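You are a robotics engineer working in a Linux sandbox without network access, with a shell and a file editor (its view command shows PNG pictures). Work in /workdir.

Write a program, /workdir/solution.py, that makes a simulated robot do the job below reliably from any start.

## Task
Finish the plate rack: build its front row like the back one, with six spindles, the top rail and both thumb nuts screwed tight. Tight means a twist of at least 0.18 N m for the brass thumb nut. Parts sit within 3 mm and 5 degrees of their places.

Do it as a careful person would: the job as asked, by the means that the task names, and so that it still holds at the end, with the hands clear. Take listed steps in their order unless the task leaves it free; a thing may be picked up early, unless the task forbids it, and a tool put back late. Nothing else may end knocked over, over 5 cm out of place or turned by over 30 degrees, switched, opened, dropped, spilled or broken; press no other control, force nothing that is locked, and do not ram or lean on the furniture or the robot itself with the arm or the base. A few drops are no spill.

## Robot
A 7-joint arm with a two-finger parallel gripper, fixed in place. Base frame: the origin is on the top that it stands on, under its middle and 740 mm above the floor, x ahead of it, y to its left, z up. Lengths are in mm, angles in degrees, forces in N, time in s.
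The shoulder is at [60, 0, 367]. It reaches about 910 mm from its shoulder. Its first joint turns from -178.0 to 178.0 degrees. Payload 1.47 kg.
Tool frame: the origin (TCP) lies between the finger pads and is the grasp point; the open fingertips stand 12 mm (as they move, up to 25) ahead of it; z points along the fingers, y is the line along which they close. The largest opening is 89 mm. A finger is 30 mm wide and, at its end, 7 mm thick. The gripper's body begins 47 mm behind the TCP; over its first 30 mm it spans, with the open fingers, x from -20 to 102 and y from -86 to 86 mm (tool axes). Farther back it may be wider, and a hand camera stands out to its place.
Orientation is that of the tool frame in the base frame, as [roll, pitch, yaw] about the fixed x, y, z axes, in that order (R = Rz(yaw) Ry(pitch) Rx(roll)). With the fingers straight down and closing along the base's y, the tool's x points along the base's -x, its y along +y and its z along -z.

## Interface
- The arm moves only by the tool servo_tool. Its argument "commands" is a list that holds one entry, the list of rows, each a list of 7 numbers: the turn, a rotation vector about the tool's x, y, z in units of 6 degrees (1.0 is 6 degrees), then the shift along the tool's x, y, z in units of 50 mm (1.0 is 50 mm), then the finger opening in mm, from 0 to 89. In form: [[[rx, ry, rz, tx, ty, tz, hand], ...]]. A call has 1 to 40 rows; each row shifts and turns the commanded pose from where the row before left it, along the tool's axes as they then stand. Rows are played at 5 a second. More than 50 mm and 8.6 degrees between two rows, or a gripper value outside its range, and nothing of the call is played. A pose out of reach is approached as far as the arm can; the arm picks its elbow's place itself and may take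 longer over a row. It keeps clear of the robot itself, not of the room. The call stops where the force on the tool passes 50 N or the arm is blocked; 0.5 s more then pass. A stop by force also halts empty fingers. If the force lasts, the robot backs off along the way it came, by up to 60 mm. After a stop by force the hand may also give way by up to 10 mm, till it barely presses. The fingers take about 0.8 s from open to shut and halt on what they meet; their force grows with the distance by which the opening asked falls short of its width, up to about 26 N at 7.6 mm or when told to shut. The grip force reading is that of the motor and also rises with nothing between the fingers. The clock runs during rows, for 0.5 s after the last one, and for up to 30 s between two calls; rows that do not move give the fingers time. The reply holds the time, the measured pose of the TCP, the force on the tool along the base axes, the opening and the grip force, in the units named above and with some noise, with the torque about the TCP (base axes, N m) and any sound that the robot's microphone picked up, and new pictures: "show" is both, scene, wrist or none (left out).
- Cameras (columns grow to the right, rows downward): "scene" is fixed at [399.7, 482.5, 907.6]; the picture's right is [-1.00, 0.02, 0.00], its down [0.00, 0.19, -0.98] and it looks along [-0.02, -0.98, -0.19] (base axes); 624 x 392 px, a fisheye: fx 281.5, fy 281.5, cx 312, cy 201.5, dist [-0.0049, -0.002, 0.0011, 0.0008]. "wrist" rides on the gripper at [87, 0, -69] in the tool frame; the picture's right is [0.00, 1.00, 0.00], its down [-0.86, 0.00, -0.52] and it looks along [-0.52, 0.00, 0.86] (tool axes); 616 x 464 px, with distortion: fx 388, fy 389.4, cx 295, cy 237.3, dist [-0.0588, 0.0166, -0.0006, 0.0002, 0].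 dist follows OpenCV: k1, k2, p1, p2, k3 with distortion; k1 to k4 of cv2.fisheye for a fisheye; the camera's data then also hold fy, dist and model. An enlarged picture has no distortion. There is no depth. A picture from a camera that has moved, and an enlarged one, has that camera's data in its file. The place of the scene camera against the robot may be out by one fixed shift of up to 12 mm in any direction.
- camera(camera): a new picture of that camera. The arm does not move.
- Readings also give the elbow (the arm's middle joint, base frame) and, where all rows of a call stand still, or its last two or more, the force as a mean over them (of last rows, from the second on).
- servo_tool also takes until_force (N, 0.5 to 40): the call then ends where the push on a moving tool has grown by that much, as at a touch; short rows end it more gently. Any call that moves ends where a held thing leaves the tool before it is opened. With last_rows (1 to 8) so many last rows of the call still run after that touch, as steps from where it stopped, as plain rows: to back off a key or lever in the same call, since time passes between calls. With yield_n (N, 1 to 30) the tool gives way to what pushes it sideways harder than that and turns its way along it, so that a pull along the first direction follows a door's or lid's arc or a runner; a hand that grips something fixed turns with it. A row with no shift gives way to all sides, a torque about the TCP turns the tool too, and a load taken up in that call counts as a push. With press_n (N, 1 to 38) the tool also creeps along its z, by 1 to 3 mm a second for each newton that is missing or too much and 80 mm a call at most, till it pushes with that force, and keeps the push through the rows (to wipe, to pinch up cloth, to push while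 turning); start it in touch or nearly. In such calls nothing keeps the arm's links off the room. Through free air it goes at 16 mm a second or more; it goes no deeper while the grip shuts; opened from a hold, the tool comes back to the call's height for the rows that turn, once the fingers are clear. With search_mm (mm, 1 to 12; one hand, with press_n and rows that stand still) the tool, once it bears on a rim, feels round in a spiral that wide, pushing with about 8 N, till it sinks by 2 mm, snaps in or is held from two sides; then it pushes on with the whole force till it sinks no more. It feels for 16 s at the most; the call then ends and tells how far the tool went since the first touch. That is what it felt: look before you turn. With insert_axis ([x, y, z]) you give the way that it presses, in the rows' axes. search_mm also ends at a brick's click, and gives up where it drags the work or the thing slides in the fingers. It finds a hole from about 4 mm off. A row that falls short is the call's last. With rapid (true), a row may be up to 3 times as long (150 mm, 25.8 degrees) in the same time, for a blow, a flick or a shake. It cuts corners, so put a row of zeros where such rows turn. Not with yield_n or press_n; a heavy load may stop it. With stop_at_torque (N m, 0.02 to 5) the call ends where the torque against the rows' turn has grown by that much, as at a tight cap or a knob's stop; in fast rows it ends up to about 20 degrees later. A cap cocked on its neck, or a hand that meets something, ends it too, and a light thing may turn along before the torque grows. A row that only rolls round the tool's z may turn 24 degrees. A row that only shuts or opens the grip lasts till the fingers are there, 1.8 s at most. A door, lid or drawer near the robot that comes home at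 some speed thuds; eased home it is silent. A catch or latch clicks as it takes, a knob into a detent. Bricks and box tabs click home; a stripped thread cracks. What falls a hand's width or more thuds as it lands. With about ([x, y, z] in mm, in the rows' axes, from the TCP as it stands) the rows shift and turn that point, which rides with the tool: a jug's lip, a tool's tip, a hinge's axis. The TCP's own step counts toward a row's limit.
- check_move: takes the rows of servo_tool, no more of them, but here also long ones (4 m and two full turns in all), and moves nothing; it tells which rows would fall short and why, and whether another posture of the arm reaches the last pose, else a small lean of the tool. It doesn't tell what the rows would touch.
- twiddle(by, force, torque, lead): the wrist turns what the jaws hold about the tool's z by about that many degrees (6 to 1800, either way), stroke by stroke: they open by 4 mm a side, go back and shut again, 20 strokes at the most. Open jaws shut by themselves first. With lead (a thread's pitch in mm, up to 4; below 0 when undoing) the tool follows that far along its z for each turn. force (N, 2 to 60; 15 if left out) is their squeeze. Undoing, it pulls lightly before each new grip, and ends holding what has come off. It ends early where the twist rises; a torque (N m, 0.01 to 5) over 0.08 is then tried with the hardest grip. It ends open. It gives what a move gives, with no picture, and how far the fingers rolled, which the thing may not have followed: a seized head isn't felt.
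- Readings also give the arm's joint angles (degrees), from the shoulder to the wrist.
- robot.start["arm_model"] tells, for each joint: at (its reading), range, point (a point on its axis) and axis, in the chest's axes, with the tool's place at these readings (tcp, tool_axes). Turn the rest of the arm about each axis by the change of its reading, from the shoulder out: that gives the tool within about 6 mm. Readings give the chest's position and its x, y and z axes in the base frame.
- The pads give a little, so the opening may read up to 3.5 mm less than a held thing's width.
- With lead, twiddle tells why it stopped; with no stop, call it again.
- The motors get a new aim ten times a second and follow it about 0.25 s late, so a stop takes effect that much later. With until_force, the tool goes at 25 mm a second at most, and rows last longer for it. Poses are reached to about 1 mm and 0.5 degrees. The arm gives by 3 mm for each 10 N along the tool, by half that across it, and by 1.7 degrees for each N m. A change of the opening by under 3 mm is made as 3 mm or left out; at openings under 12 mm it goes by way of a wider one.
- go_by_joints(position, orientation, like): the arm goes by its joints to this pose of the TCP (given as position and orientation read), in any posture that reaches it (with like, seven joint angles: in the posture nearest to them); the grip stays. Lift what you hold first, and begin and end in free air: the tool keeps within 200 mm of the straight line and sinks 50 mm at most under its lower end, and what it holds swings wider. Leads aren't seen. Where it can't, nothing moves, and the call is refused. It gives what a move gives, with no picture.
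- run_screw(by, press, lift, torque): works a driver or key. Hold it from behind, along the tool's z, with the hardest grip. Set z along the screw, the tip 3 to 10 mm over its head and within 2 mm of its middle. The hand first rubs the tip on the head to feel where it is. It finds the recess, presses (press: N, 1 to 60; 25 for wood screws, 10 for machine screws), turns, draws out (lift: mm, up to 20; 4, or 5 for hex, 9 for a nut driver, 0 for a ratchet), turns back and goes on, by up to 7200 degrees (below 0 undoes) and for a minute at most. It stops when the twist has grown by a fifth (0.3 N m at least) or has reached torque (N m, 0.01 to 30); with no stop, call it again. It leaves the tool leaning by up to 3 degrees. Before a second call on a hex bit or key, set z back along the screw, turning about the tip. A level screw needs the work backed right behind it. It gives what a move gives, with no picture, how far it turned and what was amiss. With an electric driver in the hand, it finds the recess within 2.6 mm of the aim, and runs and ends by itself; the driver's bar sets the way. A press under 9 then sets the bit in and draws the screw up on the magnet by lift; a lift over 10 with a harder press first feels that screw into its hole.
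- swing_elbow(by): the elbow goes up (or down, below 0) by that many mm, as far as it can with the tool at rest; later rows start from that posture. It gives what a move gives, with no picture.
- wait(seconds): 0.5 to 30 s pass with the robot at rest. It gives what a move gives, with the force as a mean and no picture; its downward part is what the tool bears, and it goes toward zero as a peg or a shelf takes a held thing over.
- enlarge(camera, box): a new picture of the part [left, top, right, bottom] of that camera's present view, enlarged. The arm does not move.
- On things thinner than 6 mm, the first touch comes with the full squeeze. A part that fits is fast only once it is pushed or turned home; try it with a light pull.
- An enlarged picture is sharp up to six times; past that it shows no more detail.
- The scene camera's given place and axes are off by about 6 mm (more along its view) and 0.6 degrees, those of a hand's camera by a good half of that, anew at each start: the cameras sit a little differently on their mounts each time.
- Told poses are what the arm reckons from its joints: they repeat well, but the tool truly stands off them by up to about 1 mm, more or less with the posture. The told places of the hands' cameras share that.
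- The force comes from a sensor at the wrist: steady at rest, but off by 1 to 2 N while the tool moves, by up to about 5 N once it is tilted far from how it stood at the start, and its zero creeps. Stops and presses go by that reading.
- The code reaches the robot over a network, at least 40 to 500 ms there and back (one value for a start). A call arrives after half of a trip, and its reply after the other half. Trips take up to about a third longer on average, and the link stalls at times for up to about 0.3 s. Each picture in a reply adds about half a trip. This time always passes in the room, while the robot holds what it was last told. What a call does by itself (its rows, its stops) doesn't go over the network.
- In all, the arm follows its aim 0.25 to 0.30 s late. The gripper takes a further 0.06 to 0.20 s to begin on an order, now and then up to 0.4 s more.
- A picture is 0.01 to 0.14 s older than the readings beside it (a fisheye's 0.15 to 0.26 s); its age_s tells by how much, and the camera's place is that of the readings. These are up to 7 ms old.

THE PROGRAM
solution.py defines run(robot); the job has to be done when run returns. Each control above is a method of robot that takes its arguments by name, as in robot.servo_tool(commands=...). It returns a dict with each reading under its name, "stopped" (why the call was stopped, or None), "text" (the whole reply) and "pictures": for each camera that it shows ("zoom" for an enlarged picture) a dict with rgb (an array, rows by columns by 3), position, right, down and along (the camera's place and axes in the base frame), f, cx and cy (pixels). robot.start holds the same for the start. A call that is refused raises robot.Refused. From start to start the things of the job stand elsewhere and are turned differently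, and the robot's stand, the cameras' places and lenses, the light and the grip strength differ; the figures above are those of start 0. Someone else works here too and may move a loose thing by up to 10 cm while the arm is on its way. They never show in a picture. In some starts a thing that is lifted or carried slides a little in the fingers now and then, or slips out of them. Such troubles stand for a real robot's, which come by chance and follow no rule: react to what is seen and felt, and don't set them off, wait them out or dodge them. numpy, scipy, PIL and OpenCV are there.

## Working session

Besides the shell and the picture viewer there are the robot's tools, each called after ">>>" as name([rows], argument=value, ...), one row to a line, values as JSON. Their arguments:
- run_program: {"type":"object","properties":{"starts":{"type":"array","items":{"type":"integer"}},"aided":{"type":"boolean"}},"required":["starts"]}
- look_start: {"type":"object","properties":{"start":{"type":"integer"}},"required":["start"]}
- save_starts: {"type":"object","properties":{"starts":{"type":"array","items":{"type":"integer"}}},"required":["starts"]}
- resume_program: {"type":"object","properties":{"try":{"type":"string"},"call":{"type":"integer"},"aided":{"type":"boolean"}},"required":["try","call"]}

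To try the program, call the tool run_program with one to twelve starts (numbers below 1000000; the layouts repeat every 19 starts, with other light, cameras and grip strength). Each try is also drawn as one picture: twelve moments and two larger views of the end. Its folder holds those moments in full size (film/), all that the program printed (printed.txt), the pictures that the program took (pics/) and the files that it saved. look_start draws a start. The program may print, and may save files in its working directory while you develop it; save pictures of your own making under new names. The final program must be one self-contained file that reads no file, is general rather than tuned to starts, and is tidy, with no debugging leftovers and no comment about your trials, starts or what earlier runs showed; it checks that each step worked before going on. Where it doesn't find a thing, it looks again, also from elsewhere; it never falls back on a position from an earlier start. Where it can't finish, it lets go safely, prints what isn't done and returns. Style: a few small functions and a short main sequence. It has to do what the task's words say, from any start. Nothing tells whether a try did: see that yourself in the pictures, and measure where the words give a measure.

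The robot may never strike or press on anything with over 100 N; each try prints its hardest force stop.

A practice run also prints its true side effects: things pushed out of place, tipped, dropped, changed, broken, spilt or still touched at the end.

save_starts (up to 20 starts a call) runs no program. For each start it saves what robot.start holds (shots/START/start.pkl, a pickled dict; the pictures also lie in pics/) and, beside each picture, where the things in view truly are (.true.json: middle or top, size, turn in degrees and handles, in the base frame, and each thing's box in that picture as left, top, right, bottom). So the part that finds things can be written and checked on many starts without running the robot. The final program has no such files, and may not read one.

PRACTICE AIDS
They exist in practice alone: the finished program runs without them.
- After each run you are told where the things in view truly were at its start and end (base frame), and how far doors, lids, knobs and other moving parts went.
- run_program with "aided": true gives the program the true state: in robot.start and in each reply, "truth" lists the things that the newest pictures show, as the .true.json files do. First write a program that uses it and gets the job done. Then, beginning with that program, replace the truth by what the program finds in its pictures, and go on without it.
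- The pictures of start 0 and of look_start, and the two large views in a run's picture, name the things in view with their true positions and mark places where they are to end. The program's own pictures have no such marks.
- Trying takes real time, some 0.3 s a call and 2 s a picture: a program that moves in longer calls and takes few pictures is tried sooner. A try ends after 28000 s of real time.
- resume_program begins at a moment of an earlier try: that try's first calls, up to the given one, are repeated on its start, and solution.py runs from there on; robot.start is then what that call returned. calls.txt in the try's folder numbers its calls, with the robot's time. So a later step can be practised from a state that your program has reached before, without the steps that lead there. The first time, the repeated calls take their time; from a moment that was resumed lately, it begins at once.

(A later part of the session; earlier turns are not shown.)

```bash
cd /workdir; ls; ls src dev runs | head -100; cat src/a_head.py src/b_vision.py
```

```text
dev
pics
runs
shots
solution.py
src
start0
dev:
aided.py
base.py
calls.py
cam.py
data.py
dbg.py
ends.py
exp_drop.py
mont.py
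moved.py
old.py
t1.py
t2.py
t3.py
t4.py
t5.py
t6.py
t7.py
vis.py

runs:
002_start1
003_start6
004_start6
005_start6
006_start6
007_start7
008_start5
009_start0
009_start13
009_start8
009_start9
010_start6
011_start6
012_start6
013_start8
014_start6
015_start0
015_start11
015_start13
015_start17
015_start18
015_start4
015_start8
015_start9
016_start0
016_start1
016_start18
016_start2
016_start3
016_start9
017_start12
017_start16
017_start5
017_start7

src:
a_head.py
b_vision.py
c_parts.py
d_arm.py
e_plan.py
f_steps.py
"""Finish the plate rack: six spindles, the top rail and two thumb nuts.

Everything is found with the hand camera. The rack's holes and dowel ends locate the rack and
calibrate that camera. Each part is measured just before it is taken and again in the fingers
just before it is fitted. Poses are 4 x 4 matrices in the base frame; mm and degrees throughout.
"""
from itertools import combinations

import cv2
import numpy as np
from scipy import ndimage
from scipy.optimize import least_squares
from scipy.spatial import cKDTree
from scipy.spatial.transform import Rotation

# The kit. The rack's frame has x along the rows, y towards the finished row, z up from the mat.
ROW = np.arange(-105.0, 106.0, 42.0)
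FRONT, BACK, POST = -60.0, 60.0, 147.0
BASE_TOP, HOLE_FLOOR, RAIL_TOP, STUD_TIP = 22.0, 4.0, 178.0, 191.0
HOLES = np.array([[x, FRONT, BASE_TOP - 0.5] for x in ROW])
DOWELS = np.array([[x, BACK, RAIL_TOP] for x in ROW])
SPINDLE_LENGTH, HOLDER_TOP, RAIL_REST = 172.0, 24.0, 28.0
NUT_HEIGHT, NUT_LEAD_IN, THREAD_PITCH, TIGHT_TORQUE = 16.0, 7.0, 1.0, 0.27
CLEAR = 245.0  # height of the TCP at which the empty hand passes over the whole kit

# The robot.
SHOULDER = np.array([60.0, 0.0, 367.0])
UPPER_ARM, FOREARM, FOREARM_KINK, WRIST_OFFSET, HAND_LENGTH = 297.7, 351.2, 12.75, 76.0, 247.0
FINGERTIP = 25.2
CAMERA_TILT = 31.0
UP = np.array([0.0, 0.0, 1.0])


class Trouble(Exception):
    """A step did not work as it should."""


# ---------------------------------------------------------------- geometry

def pose(position=(0, 0, 0), turn=(0, 0, 0)):
    """A pose from a position and a rotation vector."""
    T = np.eye(4)
    T[:3, :3] = Rotation.from_rotvec(np.radians(turn)).as_matrix()
    T[:3, 3] = position
    return T


def upright(position, yaw):
    return pose(position, (0, 0, yaw))


def pointing_down(position, yaw, lean=0.0):
    """A tool pose with its x towards yaw and the fingers swung that way by lean."""
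    return upright(position, yaw) @ pose(turn=(180, 0, 0)) @ pose(turn=(0, lean, 0))


def raised(T, height):
    return pose(UP * height) @ T


def backed(T, distance):
    return T @ pose((0, 0, -distance))


def inverse(T):
    return np.linalg.inv(T)


def apply(T, points):
    return np.asarray(points, float) @ T[:3, :3].T + T[:3, 3]


def turn_of(T):
    return np.degrees(Rotation.from_matrix(T[:3, :3]).as_rotvec())


def heading(vector):
    return np.degrees(np.arctan2(vector[1], vector[0]))


def bearing(point):
    return heading(point - SHOULDER)


def radius(point):
    return np.hypot(*(point - SHOULDER)[:2])


def polar(distance, angle, z):
    return apply(upright((*SHOULDER[:2], z), angle), (distance, 0, 0))


def wrapped(angle):
    return (angle + 180) % 360 - 180


def unit(vector):
    return vector / np.maximum(np.linalg.norm(vector, axis=-1, keepdims=True), 1e-9)


# ---------------------------------------------------------------- pictures

class View:
    """A picture of the hand camera, with the camera's corrected pose."""

    def __init__(self, picture, told, correction):
        self.rgb = picture["rgb"].astype(np.float32)
        self.light = np.log(self.rgb @ np.float32([0.5, 0.4, 0.1]) + 12)
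        self.tint = np.log(cv2.GaussianBlur(self.rgb, (0, 0), 0.7) + 12)
        self.focal = np.array([picture["f"], picture.get("fy", picture["f"])])
        self.centre = np.array([picture["cx"], picture["cy"]])
        self.dist = np.array(picture.get("dist", np.zeros(5)), float)
        self.told = told
        self.pose = told @ correction

    @property
    def eye(self):
        return self.pose[:3, 3]

    def project(self, points):
        local = (np.asarray(points, float) - self.eye) @ self.pose[:3, :3]
        x, y = np.moveaxis(np.clip(local[..., :2] / np.maximum(local[..., 2:], 1e-3), -2, 2), -1, 0)
        k1, k2, p1, p2, k3 = self.dist
        r2 = x * x + y * y
        gain = 1 + r2 * (k1 + r2 * (k2 + r2 * k3))
        bent = np.stack([x * gain + 2 * p1 * x * y + p2 * (r2 + 2 * x * x),
                         y * gain + 2 * p2 * x * y + p1 * (r2 + 2 * y * y)], -1)
        return bent * self.focal + self.centre

    def rays(self, pixels):
        bent = (np.reshape(pixels, (-1, 1, 2)) - self.centre) / self.focal
        flat = cv2.undistortPoints(bent, np.eye(3), self.dist).reshape(-1, 2)
        return np.column_stack([flat, np.ones(len(flat))]) @ self.pose[:3, :3].T

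    def at_height(self, pixels, z):
        rays = self.rays(pixels)
        return self.eye + rays * ((z - self.eye[2]) / np.minimum(rays[:, 2:], -0.01))

    def scale(self, points):
        """Pixels for each mm at these points."""
        return self.focal[0] / np.maximum((points - self.eye) @ self.pose[:3, 2], 1.0)

    def contains(self, pixels, margin=2):
        return np.all((pixels > margin) & (pixels < np.array(self.light.shape[::-1]) - 1 - margin), -1)

    def sample(self, layer, points):
        return read(layer, self.project(points))


def read(layer, pixels):
    """The values of an image at a two-dimensional array of pixels."""
    return cv2.remap(layer, pixels.astype(np.float32), None, cv2.INTER_LINEAR,
                     borderMode=cv2.BORDER_REPLICATE)


def grid(xs, ys, z=0.0):
    x, y = np.meshgrid(xs, ys)
    return np.stack([x, y, np.full(x.shape, float(z))], -1)


def peaks(score, spacing, floor):
    """The indices of the local maxima of an array, best first."""
    found = np.argwhere((score == ndimage.maximum_filter(score, spacing)) & (score > floor))
    return found[np.argsort(-score[tuple(found.T)])]


def stand_out(layer, inside, around):
    """How much higher a layer is under one mask than under another, at each place."""
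    return cv2.filter2D(layer, -1, np.float32(inside / inside.sum() - around / around.sum()))


# ---------------------------------------------------------------- round marks: holes and dowel ends

def blobs(view, sign):
    """Pixels and radii of the dark (sign -1) or light (sign 1) round spots in a picture."""
    sigmas = 2 * 1.3 ** np.arange(8)
    roundness = []
    for sigma in sigmas:
        smooth = cv2.GaussianBlur(-sign * view.light, (0, 0), sigma)
        xx, yy, xy = (cv2.Sobel(smooth, -1, *order) / 4 for order in ((2, 0), (0, 2), (1, 1)))
        roundness.append(sigma ** 2 * ((xx + yy) / 2 - np.hypot((xx - yy) / 2, xy)))
    found = peaks(np.array(roundness), (5, 7, 7), 0.05)[:120]
    return found[:, :0:-1].astype(float), 1.41 * sigmas[found[:, 0]]


def level_rows(view, pixels, radii):
    """The two ends of every level row of six spots that has the spindles' spacing and size."""
    rays = view.rays(pixels)
    drop = np.maximum(-rays[:, 2], 0.05)
    spots, sizes = rays[:, :2] / drop[:, None], radii / view.focal[0] / drop
    a, b = np.triu_indices(len(spots), 1)
    depth = np.ptp(ROW) / np.maximum(np.linalg.norm(spots[a] - spots[b], axis=1), 1e-6)
    between = spots[a, None] + np.linspace(0.2, 0.8, 4)[:, None] * (spots[b] - spots[a])[:, None]
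    misses = cKDTree(spots).query(between)[0] * depth[:, None]
    good = (((misses < 3).sum(1) >= 3) & (depth > 90) & (depth < 900)
            & (abs(sizes[a] * depth - 6.5) < 3.5) & (abs(sizes[b] * depth - 6.5) < 3.5))
    return [[view.eye + d * np.append(spots[k], -1) for k in (i, j)]
            for i, j, d in zip(a[good], b[good], depth[good])]


def spot_rack(view):
    """The likeliest pose of the rack in a picture, and how many of its twelve marks agree."""
    kinds = [(marks, *blobs(view, sign)) for marks, sign in ((HOLES, -1), (DOWELS, 1))]
    kinds = [kind for kind in kinds if len(kind[1]) >= 5]

    def agreement(rack):
        total = 0.0
        for marks, pixels, _ in kinds:
            marks = apply(rack, marks)
            misses = cKDTree(view.at_height(pixels, marks[0, 2])).query(marks)[0]
            total += np.maximum(0, 1 - (misses / 12) ** 2).sum()
        return total

    guesses = [upright((a + b) / 2, heading(b - a) + flip) @ pose(-marks.mean(0))
               for marks, pixels, radii in kinds
               for a, b in level_rows(view, pixels, radii) for flip in (0, 180)]
    return max(((g, agreement(g)) for g in guesses), key=lambda g: g[1], default=(None, 0.0))


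def find_disc(view, near, size, sign, reach):
    """The middle of a level dark or light disc of radius size within reach of a point, or None."""
    step = 0.5
    span = np.arange(-int((reach + 1.6 * size) / step), int((reach + 1.6 * size) / step) + 1) * step
    patch = grid(span, span)
    distance = np.linalg.norm(patch, axis=-1)
    score = stand_out(sign * view.sample(view.light, near + patch), distance < 0.9 * size,
                      (distance > 1.1 * size) & (distance < 1.45 * size))
    middle = near + patch.reshape(-1, 3)[np.argmax(np.where(distance <= reach, score, -9))]
    spokes, radii = circle(1.0, count=40)[0], np.linspace(0.55, 1.45, 37) * size
    terms = np.column_stack([spokes[:, :2], np.ones(len(spokes))])
    for _ in range(2):
        profiles = sign * view.sample(view.light, middle + spokes[:, None] * radii[:, None])
        fall = -ndimage.gaussian_filter1d(profiles, 2, order=1, mode="nearest")
        steepest = np.maximum(fall - 0.6 * fall.max(1, keepdims=True), 1e-9)
        rim, weight = steepest @ radii / steepest.sum(1), np.ones(len(spokes))
        for _ in range(5):
            dx, dy, found_size = np.linalg.lstsq(terms * weight[:, None], rim * weight, rcond=None)[0]
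            error = rim - terms @ (dx, dy, found_size)
            weight = 1 / np.hypot(1, error / 0.25)
        middle = middle + (dx, dy, 0)
    clear = (abs(error) < 0.7) & (profiles[:, :8].mean(1) - profiles[:, -8:].mean(1) > 0.2)
    whole = view.contains(view.project(middle + size * spokes)).all()
    return middle if whole and clear.mean() > 0.8 and abs(found_size / size - 1) < 0.2 else None


def rack_marks(view, rack, reach):
    """Pairs of a mark in the rack's frame and the point where the picture shows it."""
    pairs = [(mark, find_disc(view, apply(rack, mark), size, sign, reach))
             for marks, size, sign in ((HOLES, 6.0, -1), (DOWELS, 5.4, 1)) for mark in marks]
    return [(mark, point) for mark, point in pairs if point is not None]


def calibrate(sightings, rack):
    """The camera's correction and the rack's pose that fit several views best, and the misfit."""
    def unpack(x):
        return pose(x[:3], x[3:6]), rack @ upright(x[6:9], x[9])

    def misfit(x):
        correction, placed = unpack(x)
        errors = [0.03 * x[:6]]
        for view, marks, pixels in sightings:
            view.pose = view.told @ correction
            points = apply(placed, marks)
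            errors.append(((view.project(points) - pixels) / view.scale(points)[:, None]).ravel())
        return np.concatenate(errors)

    best = least_squares(misfit, np.zeros(10), loss="soft_l1", f_scale=0.3)
    return *unpack(best.x), np.median(abs(best.fun[6:]))


# ---------------------------------------------------------------- outlines of the parts
# An outline is a pair of arrays in the part's frame: points, and the directions along it there.

def circle(size, centre=(0, 0, 0), count=24, towards=0.0, arc=360.0):
    angles = np.radians(towards + arc * ((np.arange(count) + 0.5) / count - 0.5))
    spokes = np.column_stack([np.cos(angles), np.sin(angles), np.zeros(count)])
    return centre + size * spokes, np.cross(UP, spokes)


def line(start, end, count):
    return np.linspace(start, end, count), np.tile(unit(np.subtract(end, start, dtype=float)), (count, 1))


def joined(*outlines):
    return tuple(np.concatenate(arrays) for arrays in zip(*outlines))


def flanks(eye, size, low, high, count):
    """The two edges of an upright cylinder as they are seen from eye."""
    side = size * unit(np.cross(UP, eye))
    return joined(*(line(s * side + UP * low, s * side + UP * high, count) for s in (-1, 1)))


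def across(view, poses, outline):
    """The pixels of an outline at each of the poses, and steps of one mm across it there."""
    points, along = (np.einsum("pij,nj->pni", poses[:, :3, :3], array) for array in outline)
    points = points + poses[:, None, :3, 3]
    pixels = view.project(points)
    tangent = unit(view.project(points + 0.1 * along) - pixels)
    return pixels, tangent[..., ::-1] * (1, -1) * view.scale(points)[..., None]


def edge_support(view, poses, outline, width):
    """For each pose, from 0 to 1: how clearly the picture has edges within width of the outline."""
    pixels, steps = across(view, np.array(poses), outline)
    one, other = (read(view.rgb, pixels + side * width * steps) for side in (-1, 1))
    contrast = np.linalg.norm(one - other, axis=-1) / ((one + other).mean(-1) + 40)
    return np.mean(contrast / (contrast + 0.15) * view.contains(pixels), -1)


def nearest_edges(view, T, outline, reach):
    """For each point of an outline: the pixel of the clearest edge nearby, the way across, a weight."""
    (pixels,), (steps,) = across(view, T[None], outline)
    offsets = np.linspace(-1.5 * reach, 1.5 * reach, 61)
    profiles = read(view.rgb, pixels[:, None] + steps[:, None] * offsets[:, None])
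    blur = max(2.0, 0.6 / (np.median(np.linalg.norm(steps, axis=1)) * (offsets[1] - offsets[0])))
    slope = np.linalg.norm(ndimage.gaussian_filter1d(profiles, blur, 1, order=1, mode="nearest"), axis=-1)
    best = np.argmax(slope * np.exp(-0.5 * (offsets / reach) ** 2), 1)[:, None]
    height = np.take_along_axis(slope, best, 1)
    crest = np.maximum(slope - 0.7 * height, 1e-9) * (abs(np.arange(61) - best) <= 2 * blur)
    contrast = 2.5 * blur * height[:, 0] / (2 * profiles.mean((1, 2)) + 40)
    weight = contrast ** 2 / (contrast ** 2 + 0.06 ** 2) * view.contains(pixels)
    found = pixels + steps * (crest @ offsets / crest.sum(1))[:, None]
    return found, steps / np.sum(steps ** 2, 1, keepdims=True), weight


def fit_outline(views, shape, guess, freedom, reach=1.5):
    """The pose near guess at which shape(eye) lies on the pictures' edges, and the share that does.

    freedom tells how far the part may be off along and about each of its own axes."""
    outlines = [shape(apply(inverse(guess), view.eye)) for view in views]
    x = np.zeros(6)

    def placed(x):
        return guess @ pose(*(x * freedom).reshape(2, 3))

    def gaps(x, edges):
        return np.concatenate([np.sum((view.project(apply(placed(x), outline[0])) - found) * way, 1)
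                               for view, outline, (found, way, _) in zip(views, outlines, edges)])

    for within in (reach, 0.6 * reach, 0.4 * reach):
        edges = [nearest_edges(view, placed(x), outline, within) for view, outline in zip(views, outlines)]
        weight = np.concatenate([edge[2] for edge in edges])
        for _ in range(4):
            gap = gaps(x, edges)
            slopes = np.column_stack([(gaps(x + d, edges) - gap) / 0.01 for d in 0.01 * np.eye(6)])
            trust = weight / (1 + (gap / (0.3 * within)) ** 2) / 0.4 ** 2
            x = x - np.linalg.solve(slopes.T * trust @ slopes + np.eye(6), slopes.T * trust @ gap + x)
    seen = sum(view.contains(view.project(apply(placed(x), o[0]))).sum() for view, o in zip(views, outlines))
    return placed(x), np.sum(weight * (abs(gaps(x, edges)) < 0.3 * reach)) / max(seen, 20)
```

```bash
cd /workdir; cat src/c_parts.py src/d_arm.py src/e_plan.py
```

```text
# ---------------------------------------------------------------- finding spindles in any pose

def along_axis(position, axis):
    """A pose with its z along an axis and its y level."""
    return upright(position, heading(axis)) @ pose(turn=(0, np.degrees(np.arccos(np.clip(axis[2], -1, 1))), 0))


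def spindle_outline(eye):
    outlines = [flanks(eye, 6.0, 6, SPINDLE_LENGTH - 4, 24)]
    for z, outward in ((0, -1), (SPINDLE_LENGTH, 1)):
        beyond = (eye[2] - z) * outward
        size, inset = (6.0, 1.3) if -beyond > np.hypot(*eye[:2]) else (4.7, 0.0)
        outlines.append(circle(size, (0, 0, z - outward * inset), 14, heading(eye), 360 if beyond > 0 else 140))
    return joined(*outlines)


def straight_edges(view):
    """The two rays to the ends of each straight edge in a picture."""
    lines = cv2.createLineSegmentDetector().detect(np.uint8(np.clip(130 * view.light - 470, 0, 255)))[0]
    lines = np.zeros((0, 2, 2)) if lines is None else lines.reshape(-1, 2, 2).astype(float)
    lines = lines[np.linalg.norm(lines[:, 1] - lines[:, 0], axis=1) > 22]
    return unit(view.rays(lines).reshape(-1, 2, 3)) if len(lines) else np.zeros((0, 2, 3))


def crossing_lines(one, other, floor):
    """A point and the direction of each spindle axis that would explain an edge in both views."""
    edges = [straight_edges(view) for view in (one, other)]
    i, j, side, other_side = np.reshape(np.meshgrid(*map(np.arange, map(len, edges)), (-6, 6), (-6, 6)), (4, -1))
    rays, eyes = np.stack([edges[0][i], edges[1][j]], 1), np.array([one.eye, other.eye])
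    normals = unit(np.cross(rays[:, :, 0], rays[:, :, 1]))
    levels = np.sum(normals * eyes, -1) + np.column_stack([side, other_side])
    gaps = levels[:, ::-1] - np.sum(normals[:, ::-1] * eyes, -1)
    ends = eyes[:, None] + rays * (gaps[..., None] / (np.sum(rays * normals[:, ::-1, None], -1) + 1e-9))[..., None]
    axes = np.cross(normals[:, 0], normals[:, 1])
    spans = np.sort(np.sum(ends * unit(axes)[:, None, None], -1))
    good = ((np.linalg.norm(axes, axis=1) > 0.1) & (spans[..., 1].min(1) - spans[..., 0].max(1) > 15)
            & (np.ptp(spans, axis=(1, 2)) < SPINDLE_LENGTH + 25) & np.all(abs(ends[..., 2] - floor - 85) < 115, (1, 2)))
    system = np.concatenate([normals, unit(axes)[:, None]], 1)[good]
    wanted = np.column_stack([levels, spans.mean((1, 2))])[good]
    return np.linalg.solve(system, wanted[..., None])[..., 0], unit(axes[good])


def rod_evidence(views, points, axes):
    """For rows of points on lines: from 0 to 1, how much the views show a maple rod there."""
    total, count = 0.0, 0
    for view in views:
        side = unit(np.cross(axes[:, None], points - view.eye))
        strip = [view.sample(view.tint, points + k * side) for k in (-7.5, -4.5, 0, 4.5, 7.5)]
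        contrast = [np.linalg.norm(strip[a] - strip[b], axis=-1) for a, b in ((0, 1), (4, 3), (0, 2), (4, 2))]
        edges, bar = np.minimum(*contrast[:2]), np.minimum(*contrast[2:])
        maple = np.clip((strip[2][..., 1] - strip[2][..., 2] - 0.15) / 0.15, 0, 1)
        seen = view.contains(view.project(points))
        total, count = total + seen * maple * np.sqrt(edges / (edges + 0.08) * bar / (bar + 0.12)), count + seen
    return total / np.maximum(count, 2)


def find_spindles(views, rack):
    """The poses of the spindles that two or more of the views show, clearest first."""
    points, axes = joined(*(crossing_lines(a, b, rack[2, 3]) for a, b in combinations(views, 2)))
    for offsets, keep in ((np.arange(-20, 21, 10), 1500), (np.arange(-192, 193, 4), 400)):
        evidence = np.concatenate([rod_evidence(views, points[k:k + 9999, None] + axes[k:k + 9999, None] * offsets[:, None], axes[k:k + 9999])
                                   for k in range(0, len(points), 9999)])
        best = np.argsort(-evidence.mean(1))[:keep]
        if keep == 1500:
            points, axes = points[best], axes[best]
    window = np.concatenate([[-1.0] * 5, [1.0] * 43, [-1.0] * 5]) / 43
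    scores = ndimage.correlate1d(evidence - 0.2, window, mode="constant")[:, 26:-26]
    found = []
    for k in np.argsort(-scores.max(1))[:400]:
        middle, axis = points[k] + axes[k] * offsets[26 + scores[k].argmax()], axes[k] * np.sign(axes[k, 2] + 1e-9)
        T = along_axis(middle - axis * SPINDLE_LENGTH / 2, axis)
        if scores[k].max() > 0.1 and all(np.hypot(*apply(inverse(F), middle)[:2]) > 9 or abs(F[:3, 2] @ axis) < 0.9 for F, _ in found):
            found.append((T, scores[k].max()))
    return found


# ---------------------------------------------------------------- the arm

def yaw_of(tool):
    return heading(tool[:3, 1]) + 90


def twist_of(tool, near=0.0):
    """Roughly the angle of the arm's last joint at a pose."""
    return near + wrapped(bearing(tool[:3, 3]) - yaw_of(tool) - near)


def route(a, b, step, twist=0.0):
    """Poses from a to b that swing round the robot and keep its last joint within range."""
    start, end = (np.array([radius(T[:3, 3]), bearing(T[:3, 3]), T[2, 3], 0.0]) for T in (a, b))
    end[3] = end[1] - start[1] - twist_of(b) + twist_of(a, twist)
    tilt = turn_of(inverse(upright((0, 0, 0), end[3]) @ a) @ b)
    length = np.linalg.norm((end - start) * (1, np.radians(max(start[0], end[0])), 1, 0))
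    count = int(max(length / step, (abs(end[3]) + np.linalg.norm(tilt)) / 8)) + 1
    level = pose(-a[:3, 3]) @ a
    return [upright(polar(*place[:3]), place[3]) @ level @ pose(turn=tilt * share)
            for share in np.arange(1, count + 1) / count for place in [start + share * (end - start)]]


def camera_pose(picture):
    T = pose(picture["position"])
    T[:3, :3] = Rotation.from_matrix(np.column_stack([picture[k] for k in ("right", "down", "along")])).as_matrix()
    return T


class Arm:
    """The robot's controls in terms of poses; aim is the pose that its motors are told to hold."""

    def __init__(self, robot):
        self.robot, self.reading = robot, robot.start
        self.aim, self.opening = self.tool, 89.0
        self.mount = inverse(self.tool) @ camera_pose(robot.start["pictures"]["wrist"])
        self.correction = np.eye(4)

    @property
    def tool(self):
        T = pose(self.reading["position"])
        T[:3, :3] = Rotation.from_euler("xyz", self.reading["orientation"], degrees=True).as_matrix()
        return T

    def rows(self, poses):
        steps = [inverse(a) @ b for a, b in zip([self.aim, *poses], poses)]
        return [[float(x) for x in (*turn_of(s) / 6, *s[:3, 3] / 50, self.opening)] for s in steps]

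    def path(self, goals, step):
        poses = route(self.aim, goals[0], step, self.reading["joint angles"][6])
        return poses + [T for a, b in zip(goals, goals[1:]) for T in route(a, b, step)]

    def can_reach(self, goals):
        poses = self.path(goals, 45)
        sparse = poses[::-(len(poses) // 40 + 1)][::-1]
        return "would fall short" not in self.robot.check_move(commands=[self.rows(sparse)])

    def play(self, poses, **options):
        """Runs through the poses; returns why the robot stopped early, or None."""
        for first in range(0, len(poses), 40):
            batch = poses[first:first + 40]
            self.reading = self.robot.servo_tool(commands=[self.rows(batch)], **options)
            stopped = self.reading["stopped"] or next((k for k in self.reading if "out of reach" in k), None)
            if stopped:
                self.aim = self.tool
                return stopped
            self.aim = batch[-1]
        return None

    def move(self, *goals, step=40):
        """A move through free air, which ends at rest."""
        stopped = self.play(self.path(goals, step) + [goals[-1]] * 2)
        if stopped:
            raise Trouble(f"the arm was stopped: {stopped}")
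        error = inverse(self.aim) @ self.tool
        if np.linalg.norm(error[:3, 3]) > 1.8 or np.linalg.norm(turn_of(error)) > 0.8:
            self.aim = self.tool

    def place(self, goal):
        """A short move that is corrected until the tool stands right over the goal."""
        self.move(goal, step=15)
        for _ in range(3):
            error = goal @ inverse(self.tool)
            if np.linalg.norm((goal - self.tool)[:2, 3]) < 0.4:
                break
            self.move(error @ self.aim)

    def feel_down(self, depth, force, step):
        """Goes straight down until it meets something; tells whether it did."""
        return bool(self.play(self.path([raised(self.aim, -depth)], step), until_force=force))

    def grip(self, opening):
        self.opening = opening
        self.play([self.aim] * 2)

    def level_elbow(self):
        if abs(self.reading["joint angles"][2]) > 20:
            self.reading = self.robot.swing_elbow(by=300)

    def view(self, picture):
        told = camera_pose(picture)
        told[:3, 3] = (self.tool @ self.mount)[:3, 3]
        return View(picture, told, self.correction)

    def look(self):
        return self.view(self.robot.camera(camera="wrist")["pictures"]["wrist"])

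    def zoom(self, view, point, size):
        """An enlarged picture, size mm wide, of a point in the present view."""
        half = np.array([0.5, 0.375]) * max(size * view.scale(point), 104)
        middle = np.clip(view.project(point), half, view.light.shape[::-1] - half)
        box = [int(x) for x in (*middle - half, *middle + half)]
        return self.view(self.robot.enlarge(camera="wrist", box=box)["pictures"]["zoom"])


# ---------------------------------------------------------------- choosing poses

# The hand behind its fingers as balls (x, y, z, radius), and the kit as boxes (low and high corner).
HAND = np.array([(0, y, z, 14) for y in (-57, -30, 30, 57) for z in (-50, -68, -85)]
                + [(0, y, z, 32) for y in (-22, 22) for z in (-77, -100, -130)]
                + [(x, 0, z, 21) for x in (50, 87) for z in (-78, -92)]
                + [(-42, 0, z, 18) for z in (-95, -120)] + [(0, 0, z, 48) for z in (-170, -210, -247)], float)
KIT = [((-999, -999, -99), (999, 999, 0)), ((-170, -85, 0), (170, 85, BASE_TOP)),
       ((-165, BACK - 14, 0), (165, BACK + 14, RAIL_TOP + NUT_HEIGHT)),
       ((-165, FRONT - 12, 0), (165, FRONT + 12, RAIL_TOP))]
KIT += [((x - 12, FRONT - 12, 0), (x + 12, FRONT + 12, STUD_TIP)) for x in (-POST, POST)]
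BOARD = np.array([(-300, -195), (300, 125)])


def posture(tool):
    """The wrist and the elbow at a tool pose, and how far the wrist is bent."""
    fingers, hub = tool[:3, 2], backed(tool, HAND_LENGTH)[:3, 3]
    out = unit((hub - SHOULDER) * (1, 1, 0))
    wrist = hub - WRIST_OFFSET * unit(out - fingers * (out @ fingers))
    reach = wrist - SHOULDER
    span = np.linalg.norm(reach)
    corner = np.arccos(np.clip((FOREARM ** 2 + span ** 2 - UPPER_ARM ** 2) / (2 * FOREARM * span), -1, 1))
    slope = np.arctan2(reach[2], reach @ out) - corner
    elbow = wrist - FOREARM * (out * np.cos(slope) + UP * np.sin(slope))
    return wrist, elbow, np.degrees(slope - np.arctan2(fingers[2], fingers @ out)) - FOREARM_KINK


def within_reach(tool):
    """The pose, shifted towards the robot or away from it as far as the arm's reach asks."""
    for _ in range(4):
        span = np.linalg.norm(posture(tool)[0] - SHOULDER)
        tool = pose(unit((tool[:3, 3] - SHOULDER) * (1, 1, 0)) * (np.clip(span, 200, 630) - span)) @ tool
    return tool


def strain(tool):
    """A cost that grows near the limits of the arm."""
    wrist, _, bend = posture(tool)
    span, twist = np.linalg.norm(wrist - SHOULDER), abs(twist_of(tool))
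    limits = [(span - 605) / 25, (230 - span) / 45, (35 - bend) / 18, (twist - 110) / 30]
    return np.sum(np.maximum(limits, 0) ** 4) + 0.2 * (twist / 100) ** 2


def awkwardness(tool, rack, boxes=KIT):
    """The strain, and a cost for an arm that comes near the kit or low down beside the board."""
    wrist, elbow, _ = posture(tool)
    centres = apply(inverse(rack), np.vstack([apply(tool, HAND[:, :3]), np.linspace(wrist, elbow, 8)]))
    radii = np.append(HAND[:, 3], [50] * 8)
    low, high = np.transpose(boxes, (1, 0, 2))[:, :, None]
    gap = np.min(np.linalg.norm(centres - np.clip(centres, low, high), axis=-1) - radii)
    beyond = np.linalg.norm(centres[:, :2] - np.clip(centres[:, :2], *BOARD), axis=1) + radii / 2
    exposed = np.max(np.minimum(beyond, 200 - centres[:, 2] + radii))
    return strain(tool) + max(0, (22 - gap) / 12) ** 4 + max(0, exposed / 90) ** 4


def viewpoint(arm, target, distance, twist=0.0, slant=0.0):
    """An easy tool pose from which the camera looks down at a point, about slant off the vertical."""
    options = []
    for extra in range(-24, 33, 8):
        tool = pointing_down((0, 0, 0), bearing(target) - twist, CAMERA_TILT + slant + extra)
        camera = tool @ arm.mount
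        wanted = pose(target - distance * camera[:3, 2] - camera[:3, 3]) @ tool
        tool = within_reach(wanted)
        options.append((strain(tool) + (extra / 24) ** 2 + np.sum((tool - wanted) ** 2) / 60 ** 2, tool))
    return min(options, key=lambda option: option[0])[1]
```

```bash
cd /workdir; cat src/f_steps.py dev/aided.py dev/dbg.py dev/data.py
```

```text
# ---------------------------------------------------------------- steps

def look_from(arm, tool):
    arm.move(tool)
    arm.level_elbow()
    return arm.look()


def scan_for_rack(arm):
    arm.move(within_reach(raised(arm.aim, max(0, 500 - arm.aim[2, 3]))))
    start = np.clip(bearing(arm.aim[:3, 3]), -40, 40)
    for angle in start + np.array([0, -45, 45, -90, 90, 120, -120, 20, -20]):
        target = polar(480, angle, 60)
        for _ in range(3):
            rack, score = spot_rack(look_from(arm, viewpoint(arm, target, 560)))
            if score >= 10:
                return rack
            if score < 5 or not 200 < radius(rack[:3, 3]) < 800:
                break
            target = np.append(rack[:2, 3], 60)
    raise Trouble("the rack was not found")


def locate_rack(arm):
    rack = scan_for_rack(arm)
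    sightings = []
    for twist, slant in ((-100, 0), (-90, -20), (0, 0), (90, -20), (100, 0)):
        view = look_from(arm, viewpoint(arm, apply(rack, (0, -15, 100)), 340, twist, slant))
        seen, score = spot_rack(view)
        marks = rack_marks(view, seen, 8) if score >= 5 else []
        log('calib view', score, len(marks))
        if len(marks) >= 4:
            sightings.append((view, np.array([m for m, _ in marks]), view.project([p for _, p in marks])))
    arm.correction, rack, misfit = calibrate(sightings, rack)
    log('calib', misfit, arm.correction[:3, 3], turn_of(arm.correction))
    return rack


class Spindle:
    name, width, opening, hover, lift = "spindle", 12.0, 30.0, 66.0, 34.0
    grips = [pointing_down((0, 0, SPINDLE_LENGTH - 18), 0, lean) for lean in (0, 12, -12, 24, -24)]
    turns = range(0, 360, 15)
    goal_turns = [side + turn for side in (-90, 90) for turn in (-30, 30, -45, 45)]


class Rail:
    name, width, opening, hover, lift = "rail", 28.0, 40.0, 80.0, 80.0
    grips = [pointing_down((x, 0, 23 + abs(lean) / 8), 0, lean) for x in (0, -42, 42) for lean in (0, 12, -12, 24, -24, 36)]
    turns = goal_turns = (0, 180)


class Nut:
    name, width, opening, hover, lift = "thumb nut", 25.0, 42.0, 60.0, 60.0
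    grips = [pointing_down(UP * (4 + 15 * np.sin(np.radians(abs(lean)))), 0, lean) @ pose((0, 0, -FINGERTIP))
             for lean in (0, 12, -12, 24, -24, 33)]
    turns = goal_turns = range(0, 360, 15)


def turned(T, turns):
    return [T @ upright((0, 0, 0), turn) for turn in turns]


def way_in(rack, kind, grasp):
    hover = raised(grasp, kind.hover)
    return within_reach(backed(hover, (hover[2, 3] - rack[2, 3] - CLEAR) / hover[2, 2])), hover, grasp


def choose_grasp(arm, rack, kind, part, goal, boxes):
    options = []
    for grip in kind.grips:
        later = min(awkwardness(raised(T @ grip, 20), rack) for T in turned(goal, kind.goal_turns))
        later += 3 * (1 + grip[2, 2]) + (abs(grip[0, 3]) / 60) ** 2
        for T in turned(part, kind.turns):
            options.append((later + sum(awkwardness(p, rack, boxes) for p in way_in(rack, kind, T @ grip)[1:]), T @ grip))
    for cost, grasp in sorted(options, key=lambda o: o[0])[:12]:
        ok = arm.can_reach(way_in(rack, kind, grasp))
        log('option', kind.name, round(cost, 2), 'r', radius(grasp[:3, 3]).round(), 'twist', twist_of(grasp).round(), 'lean', np.degrees(np.arcsin(grasp[2, 0])).round(),
            'x', apply(inverse(part), grasp[:3, 3])[0].round(), 'span', np.linalg.norm(posture(grasp)[0] - SHOULDER).round(), 'bend', posture(grasp)[2].round(), ok)
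        if ok:
            return grasp
    raise Trouble(f"the {kind.name} is out of reach")


def take(arm, rack, kind, part, goal, boxes=KIT):
    for _ in range(3):
        grasp = choose_grasp(arm, rack, kind, part, goal, boxes)
        entry, hover, _ = way_in(rack, kind, grasp)
        arm.opening = kind.opening
        arm.move(entry)
        arm.level_elbow()
        arm.move(hover)
        seen = measure(arm, arm.look(), kind, part)
        if np.linalg.norm((seen - part)[:3, 3]) < 8:
            break
        log('MOVED', kind.name, part[:3, 3], seen[:3, 3])
        arm.move(entry)
        part = seen
    grasp = seen @ inverse(part) @ grasp
    arm.place(raised(grasp, kind.hover - 15))
    if arm.feel_down(arm.tool[2, 3] - grasp[2, 3], 8, 5):
        raise Trouble("met something")
    arm.grip(0)
    if abs(arm.reading["opening"] - kind.width) > 3.5:
        raise Trouble("missed")
    held = inverse(arm.tool) @ seen
    arm.move(raised(arm.aim, kind.lift), step=10)
    return held, entry


def best_put(arm, rack, kind, held, goal):
    def cost(T):
        return awkwardness(raised(T, 20), rack) + 0.1 * abs(twist_of(T) - twist_of(arm.aim)) / 100
    along = upright((0, 0, 0), -yaw_of(arm.tool) + heading((arm.tool @ held)[:3, 0])) if kind is not Rail else np.eye(4)
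    return min((T @ along for T in turned(goal, kind.goal_turns)), key=lambda T: cost(T @ inverse(held)))


def fit_spindle(arm, rack, hole):
    spindles = find_all(arm, rack, Spindle)
    goal = rack @ pose((*hole[:2], HOLE_FLOOR))
    part = min(spindles, key=lambda T: np.linalg.norm((T - goal)[:3, 3]))
    boxes = KIT + [(p - (8, 8, 0), p + (8, 8, SPINDLE_LENGTH)) for T in spindles for p in [apply(inverse(rack), T[:3, 3])]]
    held, _ = take(arm, rack, Spindle, part, goal, boxes)
    goal = best_put(arm, rack, Spindle, held, goal)
    over = raised(goal, Spindle.lift) @ inverse(held)
    side = np.sign(apply(inverse(rack), part[:3, 3])[0])
    shift = lambda T, x, y: pose((apply(rack, (x, y, 0)) - T[:3, 3]) * (1, 1, 0)) @ T
    here = apply(inverse(rack), part[:3, 3])
    arm.move(shift(arm.aim, side * 196, here[1]), shift(over, side * 196, 0), shift(over, hole[0], 0), pose(-14 * unit(over[:3, 0] * (1, 1, 0))) @ over, step=9)
    for attempt in range(3):
        view = arm.look()
        held = measure_held(arm, view, Spindle, held)
        goal = goal @ pose((*apply(inverse(goal), find_hole(arm, view, apply(rack, hole)))[:2], 0))
        arm.place(raised(goal, BASE_TOP - HOLE_FLOOR + 5) @ inverse(held))
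        arm.feel_down(30, 6, 1.5)
        depth = (arm.tool @ held)[2, 3] - goal[2, 3]
        log('spindle', hole[0], 'depth', round(depth, 1), arm.reading['ft_force'])
        if depth < 4:
            break
        arm.move(raised(arm.aim, 40))
    arm.grip(26)
    arm.move(raised(arm.aim, CLEAR + rack[2, 3] - arm.aim[2, 3]))


def fit_rail(arm, rack):
    goal = rack @ pose((0, FRONT, RAIL_TOP - 18))
    held, entry = take(arm, rack, Rail, find_all(arm, rack, Rail)[0], goal)
    goal = best_put(arm, rack, Rail, held, goal)
    arm.move(entry, raised(goal, 55) @ inverse(held), step=25)
    held = measure_held(arm, arm.look(), Rail, held)
    arm.place(raised(goal, 36) @ inverse(held))
    arm.feel_down(42, 10, 1.2)
    log('rail depth', round((arm.tool @ held)[2, 3] - goal[2, 3], 1), arm.reading['ft_force'])
    arm.grip(44)
    arm.move(raised(arm.aim, CLEAR + rack[2, 3] - arm.aim[2, 3]))


def fit_nut(arm, rack, x):
    goal = rack @ pose((x, FRONT, STUD_TIP))
    part = min(find_all(arm, rack, Nut), key=lambda T: np.linalg.norm((T - goal)[:3, 3]))
    held, entry = take(arm, rack, Nut, part, goal)
    goal = best_put(arm, rack, Nut, held, goal)
    arm.move(entry, raised(goal, 22) @ inverse(held), step=25)
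    held = measure_held(arm, arm.look(), Nut, held)
    arm.place(raised(goal, 4) @ inverse(held))
    arm.feel_down(16, 5, 1)
    depth = goal[2, 3] - (arm.tool @ held)[2, 3]
    log('nut depth', round(depth, 1), arm.reading['ft_force'])
    if depth < 5:
        arm.play([arm.aim], press_n=8, search_mm=4, insert_axis=[float(v) for v in -arm.tool[2, :3]])
        log('nut depth after search', round(goal[2, 3] - (arm.tool @ held)[2, 3], 1), arm.reading['ft_force'])
    nut = arm.tool @ held
    arm.grip(40)
    tools = [pointing_down(nut[:3, 3] + UP * (FINGERTIP + 4), yaw) for yaw in range(0, 360, 15)]
    tool = min(tools, key=lambda T: awkwardness(T, rack) + (twist_of(T) / 60) ** 2)
    arm.move(raised(arm.aim, 30), raised(tool, 30))
    arm.look()
    arm.place(tool)
    for _ in range(6):
        arm.reading = arm.robot.twiddle(by=1800, lead=THREAD_PITCH, torque=TIGHT_TORQUE)
        arm.aim = arm.tool
        if arm.reading['stopped']:
            break
    arm.opening = 40
    arm.move(raised(arm.aim, CLEAR + rack[2, 3] - arm.aim[2, 3]))


def run(robot):
    arm = Arm(robot)
    rack = locate_rack(arm)
    for side in (-1, 1):
        look_from(arm, viewpoint(arm, apply(rack, (side * 220, -50, 60)), 360))
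    for hole in HOLES[[2, 1, 0, 3, 4, 5]]:
        fit_spindle(arm, rack, hole)
    return
    look_from(arm, viewpoint(arm, apply(rack, (0, -100, 60)), 360))
    fit_rail(arm, rack)
    for x in (-POST, POST):
        view = look_from(arm, viewpoint(arm, apply(rack, (x, -60, 100)), 320))
        fit_nut(arm, true_rack(), x)
    look_from(arm, viewpoint(arm, apply(rack, (0, -60, 170)), 300, 0))


NAMES = {'spindle': 'maple spindle', 'rail': 'walnut top rail', 'thumb nut': 'brass thumb nut'}


def true_all(kind):
    return [upright((*t['centre'][:2], t['foot_top_z'][0]), t['yaw'] if kind is Rail else 0) for t in STATE['truth'] if t['name'] == NAMES[kind.name]]


def true_rack():
    t = [t for t in STATE['truth'] if t['name'] == 'plate rack'][0]
    return upright((*t['centre'][:2], t['foot_top_z'][0]), t['yaw'])


def find_all(arm, rack, kind):
    return [T for T in true_all(kind) if np.any(abs(apply(inverse(rack), T[:3, 3])[:2]) > (175, 90))]


def measure(arm, view, kind, part):
    return min(true_all(kind), key=lambda T: np.linalg.norm((T - part)[:3, 3]))


def measure_held(arm, view, kind, held):
    guess = arm.tool @ held
    arm.zoom(view, apply(guess, (0, 0, 16 if kind is Nut else 0)), 70)
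    if kind is Spindle:
        arm.zoom(view, apply(guess, (0, 0, 160)), 50)
    t = min((t for t in STATE['truth'] if t['name'] == NAMES[kind.name]), key=lambda t: np.linalg.norm(t['centre'] - arm.tool[:3, 3] + (UP * 80 if kind is Spindle else 0)))
    off = np.array(t['centre']) - apply(guess, (0, 0, {Spindle: 86, Rail: 9, Nut: 8}[kind]))
    log('held', kind.name, 'off', off, 'tilt', t['tilt'], 'SLID' if np.linalg.norm(off) > 2.2 or t['tilt'] > 1 else '', arm.reading['opening'])
    if np.linalg.norm(off) > 30:
        raise Trouble('lost')
    return inverse(arm.tool) @ pose(off) @ guess if np.linalg.norm(off) > 2.2 else held


def find_hole(arm, view, near):
    found = find_disc(view, near, 6.0, -1, 5)
    log('hole', None if found is None else found - near)
    return near if found is None else found


# ================================================================ development wrapper
import pickle, traceback
np.set_printoptions(precision=1, suppress=True, linewidth=200)
LOG, CALLS, STATE = [], [], {'truth': [], 'n': 0, 't': 0}


def log(*a):
    LOG.append(f"[{STATE['n']} {STATE['t']:.0f}s] " + ' '.join(str(x) for x in a))


class Spy:
    def __init__(s, robot):
        s.robot, s.start = robot, robot.start
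        s.note('start', {}, robot.start)

    def note(s, name, k, r):
        if r.get('truth'):
            STATE['truth'] = r['truth']
        STATE['t'] = r.get('time_s', STATE['t'])
        import sys
        f, who = sys._getframe(2), []
        while f and f.f_code.co_name != 'run':
            who.append(f.f_code.co_name); f = f.f_back
        CALLS.append(dict(n=STATE['n'], name=name, who=who, args={a: b for a, b in k.items() if a != 'commands'},
                          r={a: b for a, b in r.items() if a != 'pictures'},
                          pics={c: {a: b for a, b in p.items() if a != 'rgb'} for c, p in r.get('pictures', {}).items()}))
        odd = {a: str(b)[:150] for a, b in r.items() if a == 'heard' or ('out of reach' in a and name != 'swing_elbow') or 'fall short' in a or 'rolled' in a or 'went since' in a}
        if odd or (r.get('stopped') and 'until_force' not in k) or name == 'twiddle':
            log('  !', name, who[:3], (r.get('stopped') or '')[:150], odd, r.get('position'), r.get('opening'), r.get('joint angles'))

    def __getattr__(s, name):
        def call(**k):
            r = getattr(s.robot, name)(**k)
            STATE['n'] += 1
            s.note(name, k, r)
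            return r
        return call


_run, _Arm = run, Arm


class Arm(_Arm):
    def __init__(s, robot):
        super().__init__(robot); STATE['arm'] = s


def run(robot):
    try:
        _run(Spy(robot))
    except Exception:
        log('EXC', traceback.format_exc()[-700:])
        print(LOG[-1].strip().split('\n')[-1][:150])
        Spy(robot).wait(seconds=3)
        log('AFTER', [(t['centre'], t['yaw'], t['tilt']) for t in STATE['truth'] if t['tilt'] or abs(t['centre'][2] % 120 - 102) > 3 and 'spindle' in t['name']])
    open('log.txt', 'w').write('\n'.join(LOG) + '\n')
    pickle.dump(dict(calls=CALLS, correction=STATE['arm'].correction, mount=STATE['arm'].mount, extra=STATE.get('extra')), open('calls.pkl', 'wb'))
    print('end', STATE['n'], STATE['t'])
import pickle, glob, sys, os, time, numpy as np, cv2
np.set_printoptions(precision=2, suppress=True, linewidth=190)
def load(*names):
    g = {'log': print}
    for n in names: exec(compile(open(f'/workdir/src/{n}').read(), n, 'exec'), g)
    return g
SRC = sorted(os.path.basename(f) for f in glob.glob('/workdir/src/*.py'))
G = load(*SRC); globals().update({k: v for k, v in G.items() if not k.startswith('__')})
class Shot: pass
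def shots(run, who=None):
    D = pickle.load(open(f'{run}/calls.pkl', 'rb')); last = None; truth = []; out = []
    names = sorted((f for f in glob.glob(f'{run}/pics/*.png') if 'scene' not in f), key=lambda f: int(os.path.basename(f).split('_')[0]))
    ns = [c['n'] for c in D['calls'] if c['name'] != 'start' and set(c['pics']) - {'scene'}]
    files = dict(zip(ns[::-1], names[::-1]))
    for c in D['calls']:
        if 'position' in c['r']: last = c['r']
        if c['r'].get('truth'): truth = c['r']['truth']
        for cam, p in c['pics'].items():
            if cam == 'scene' or c['name'] == 'start' or (who and not any(w in c['who'] for w in who)): continue
            s = Shot(); s.n, s.who, s.cam, s.r, s.truth, s.run = c['n'], c['who'], cam, last, truth, run
            s.file = files[c['n']]
            s.tool = pose(last['position']); s.tool[:3, :3] = Rotation.from_euler('xyz', last['orientation'], degrees=True).as_matrix()
            told = camera_pose(p); told[:3, 3] = (s.tool @ D['mount'])[:3, 3]
            s.load = lambda p=p, s=s, told=told: View(dict(p, rgb=cv2.imread(s.file)[..., ::-1]), told, D['correction'])
            out.append(s)
    return out
def true(s, name):
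    return [t for t in s.truth if t['name'] == {'s': 'maple spindle', 'r': 'walnut top rail', 'n': 'brass thumb nut', 'k': 'plate rack'}[name]]
def foot(t): return upright((*t['centre'][:2], t['foot_top_z'][0]), t['yaw'])
def draw(view, T, outline, im=None, k=1, col=(0, 255, 0)):
    if im is None: im = cv2.resize(np.clip(view.rgb, 0, 255).astype(np.uint8), None, fx=k, fy=k, interpolation=cv2.INTER_CUBIC)
    if T is not None:
        for p in (view.project(apply(T, outline[0])) + .5) * k - .5: cv2.circle(im, tuple(int(v * 16) for v in np.clip(p, -9999, 9999)), 16, col, -1, cv2.LINE_AA, 4)
    return im
def sheet(ims, cols, w=616, h=464, out='/workdir/pics/m.png'):
    M = np.zeros((h * ((len(ims) + cols - 1) // cols), w * cols, 3), np.uint8)
    for i, im in enumerate(ims):
        k = min(w / im.shape[1], h / im.shape[0]); im = cv2.resize(np.clip(im, 0, 255).astype(np.uint8), None, fx=k, fy=k, interpolation=cv2.INTER_AREA)[:h, :w]
        M[i // cols * h:i // cols * h + im.shape[0], i % cols * w:i % cols * w + im.shape[1]] = im
    cv2.imwrite(out, M[..., ::-1])
def label(im, t):
    im = np.ascontiguousarray(np.clip(im, 0, 255).astype(np.uint8)); cv2.putText(im, t, (4, int(im.shape[0] / 18)), 0, im.shape[0] / 600, (255, 0, 255), max(1, im.shape[0] // 250)); return im
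```

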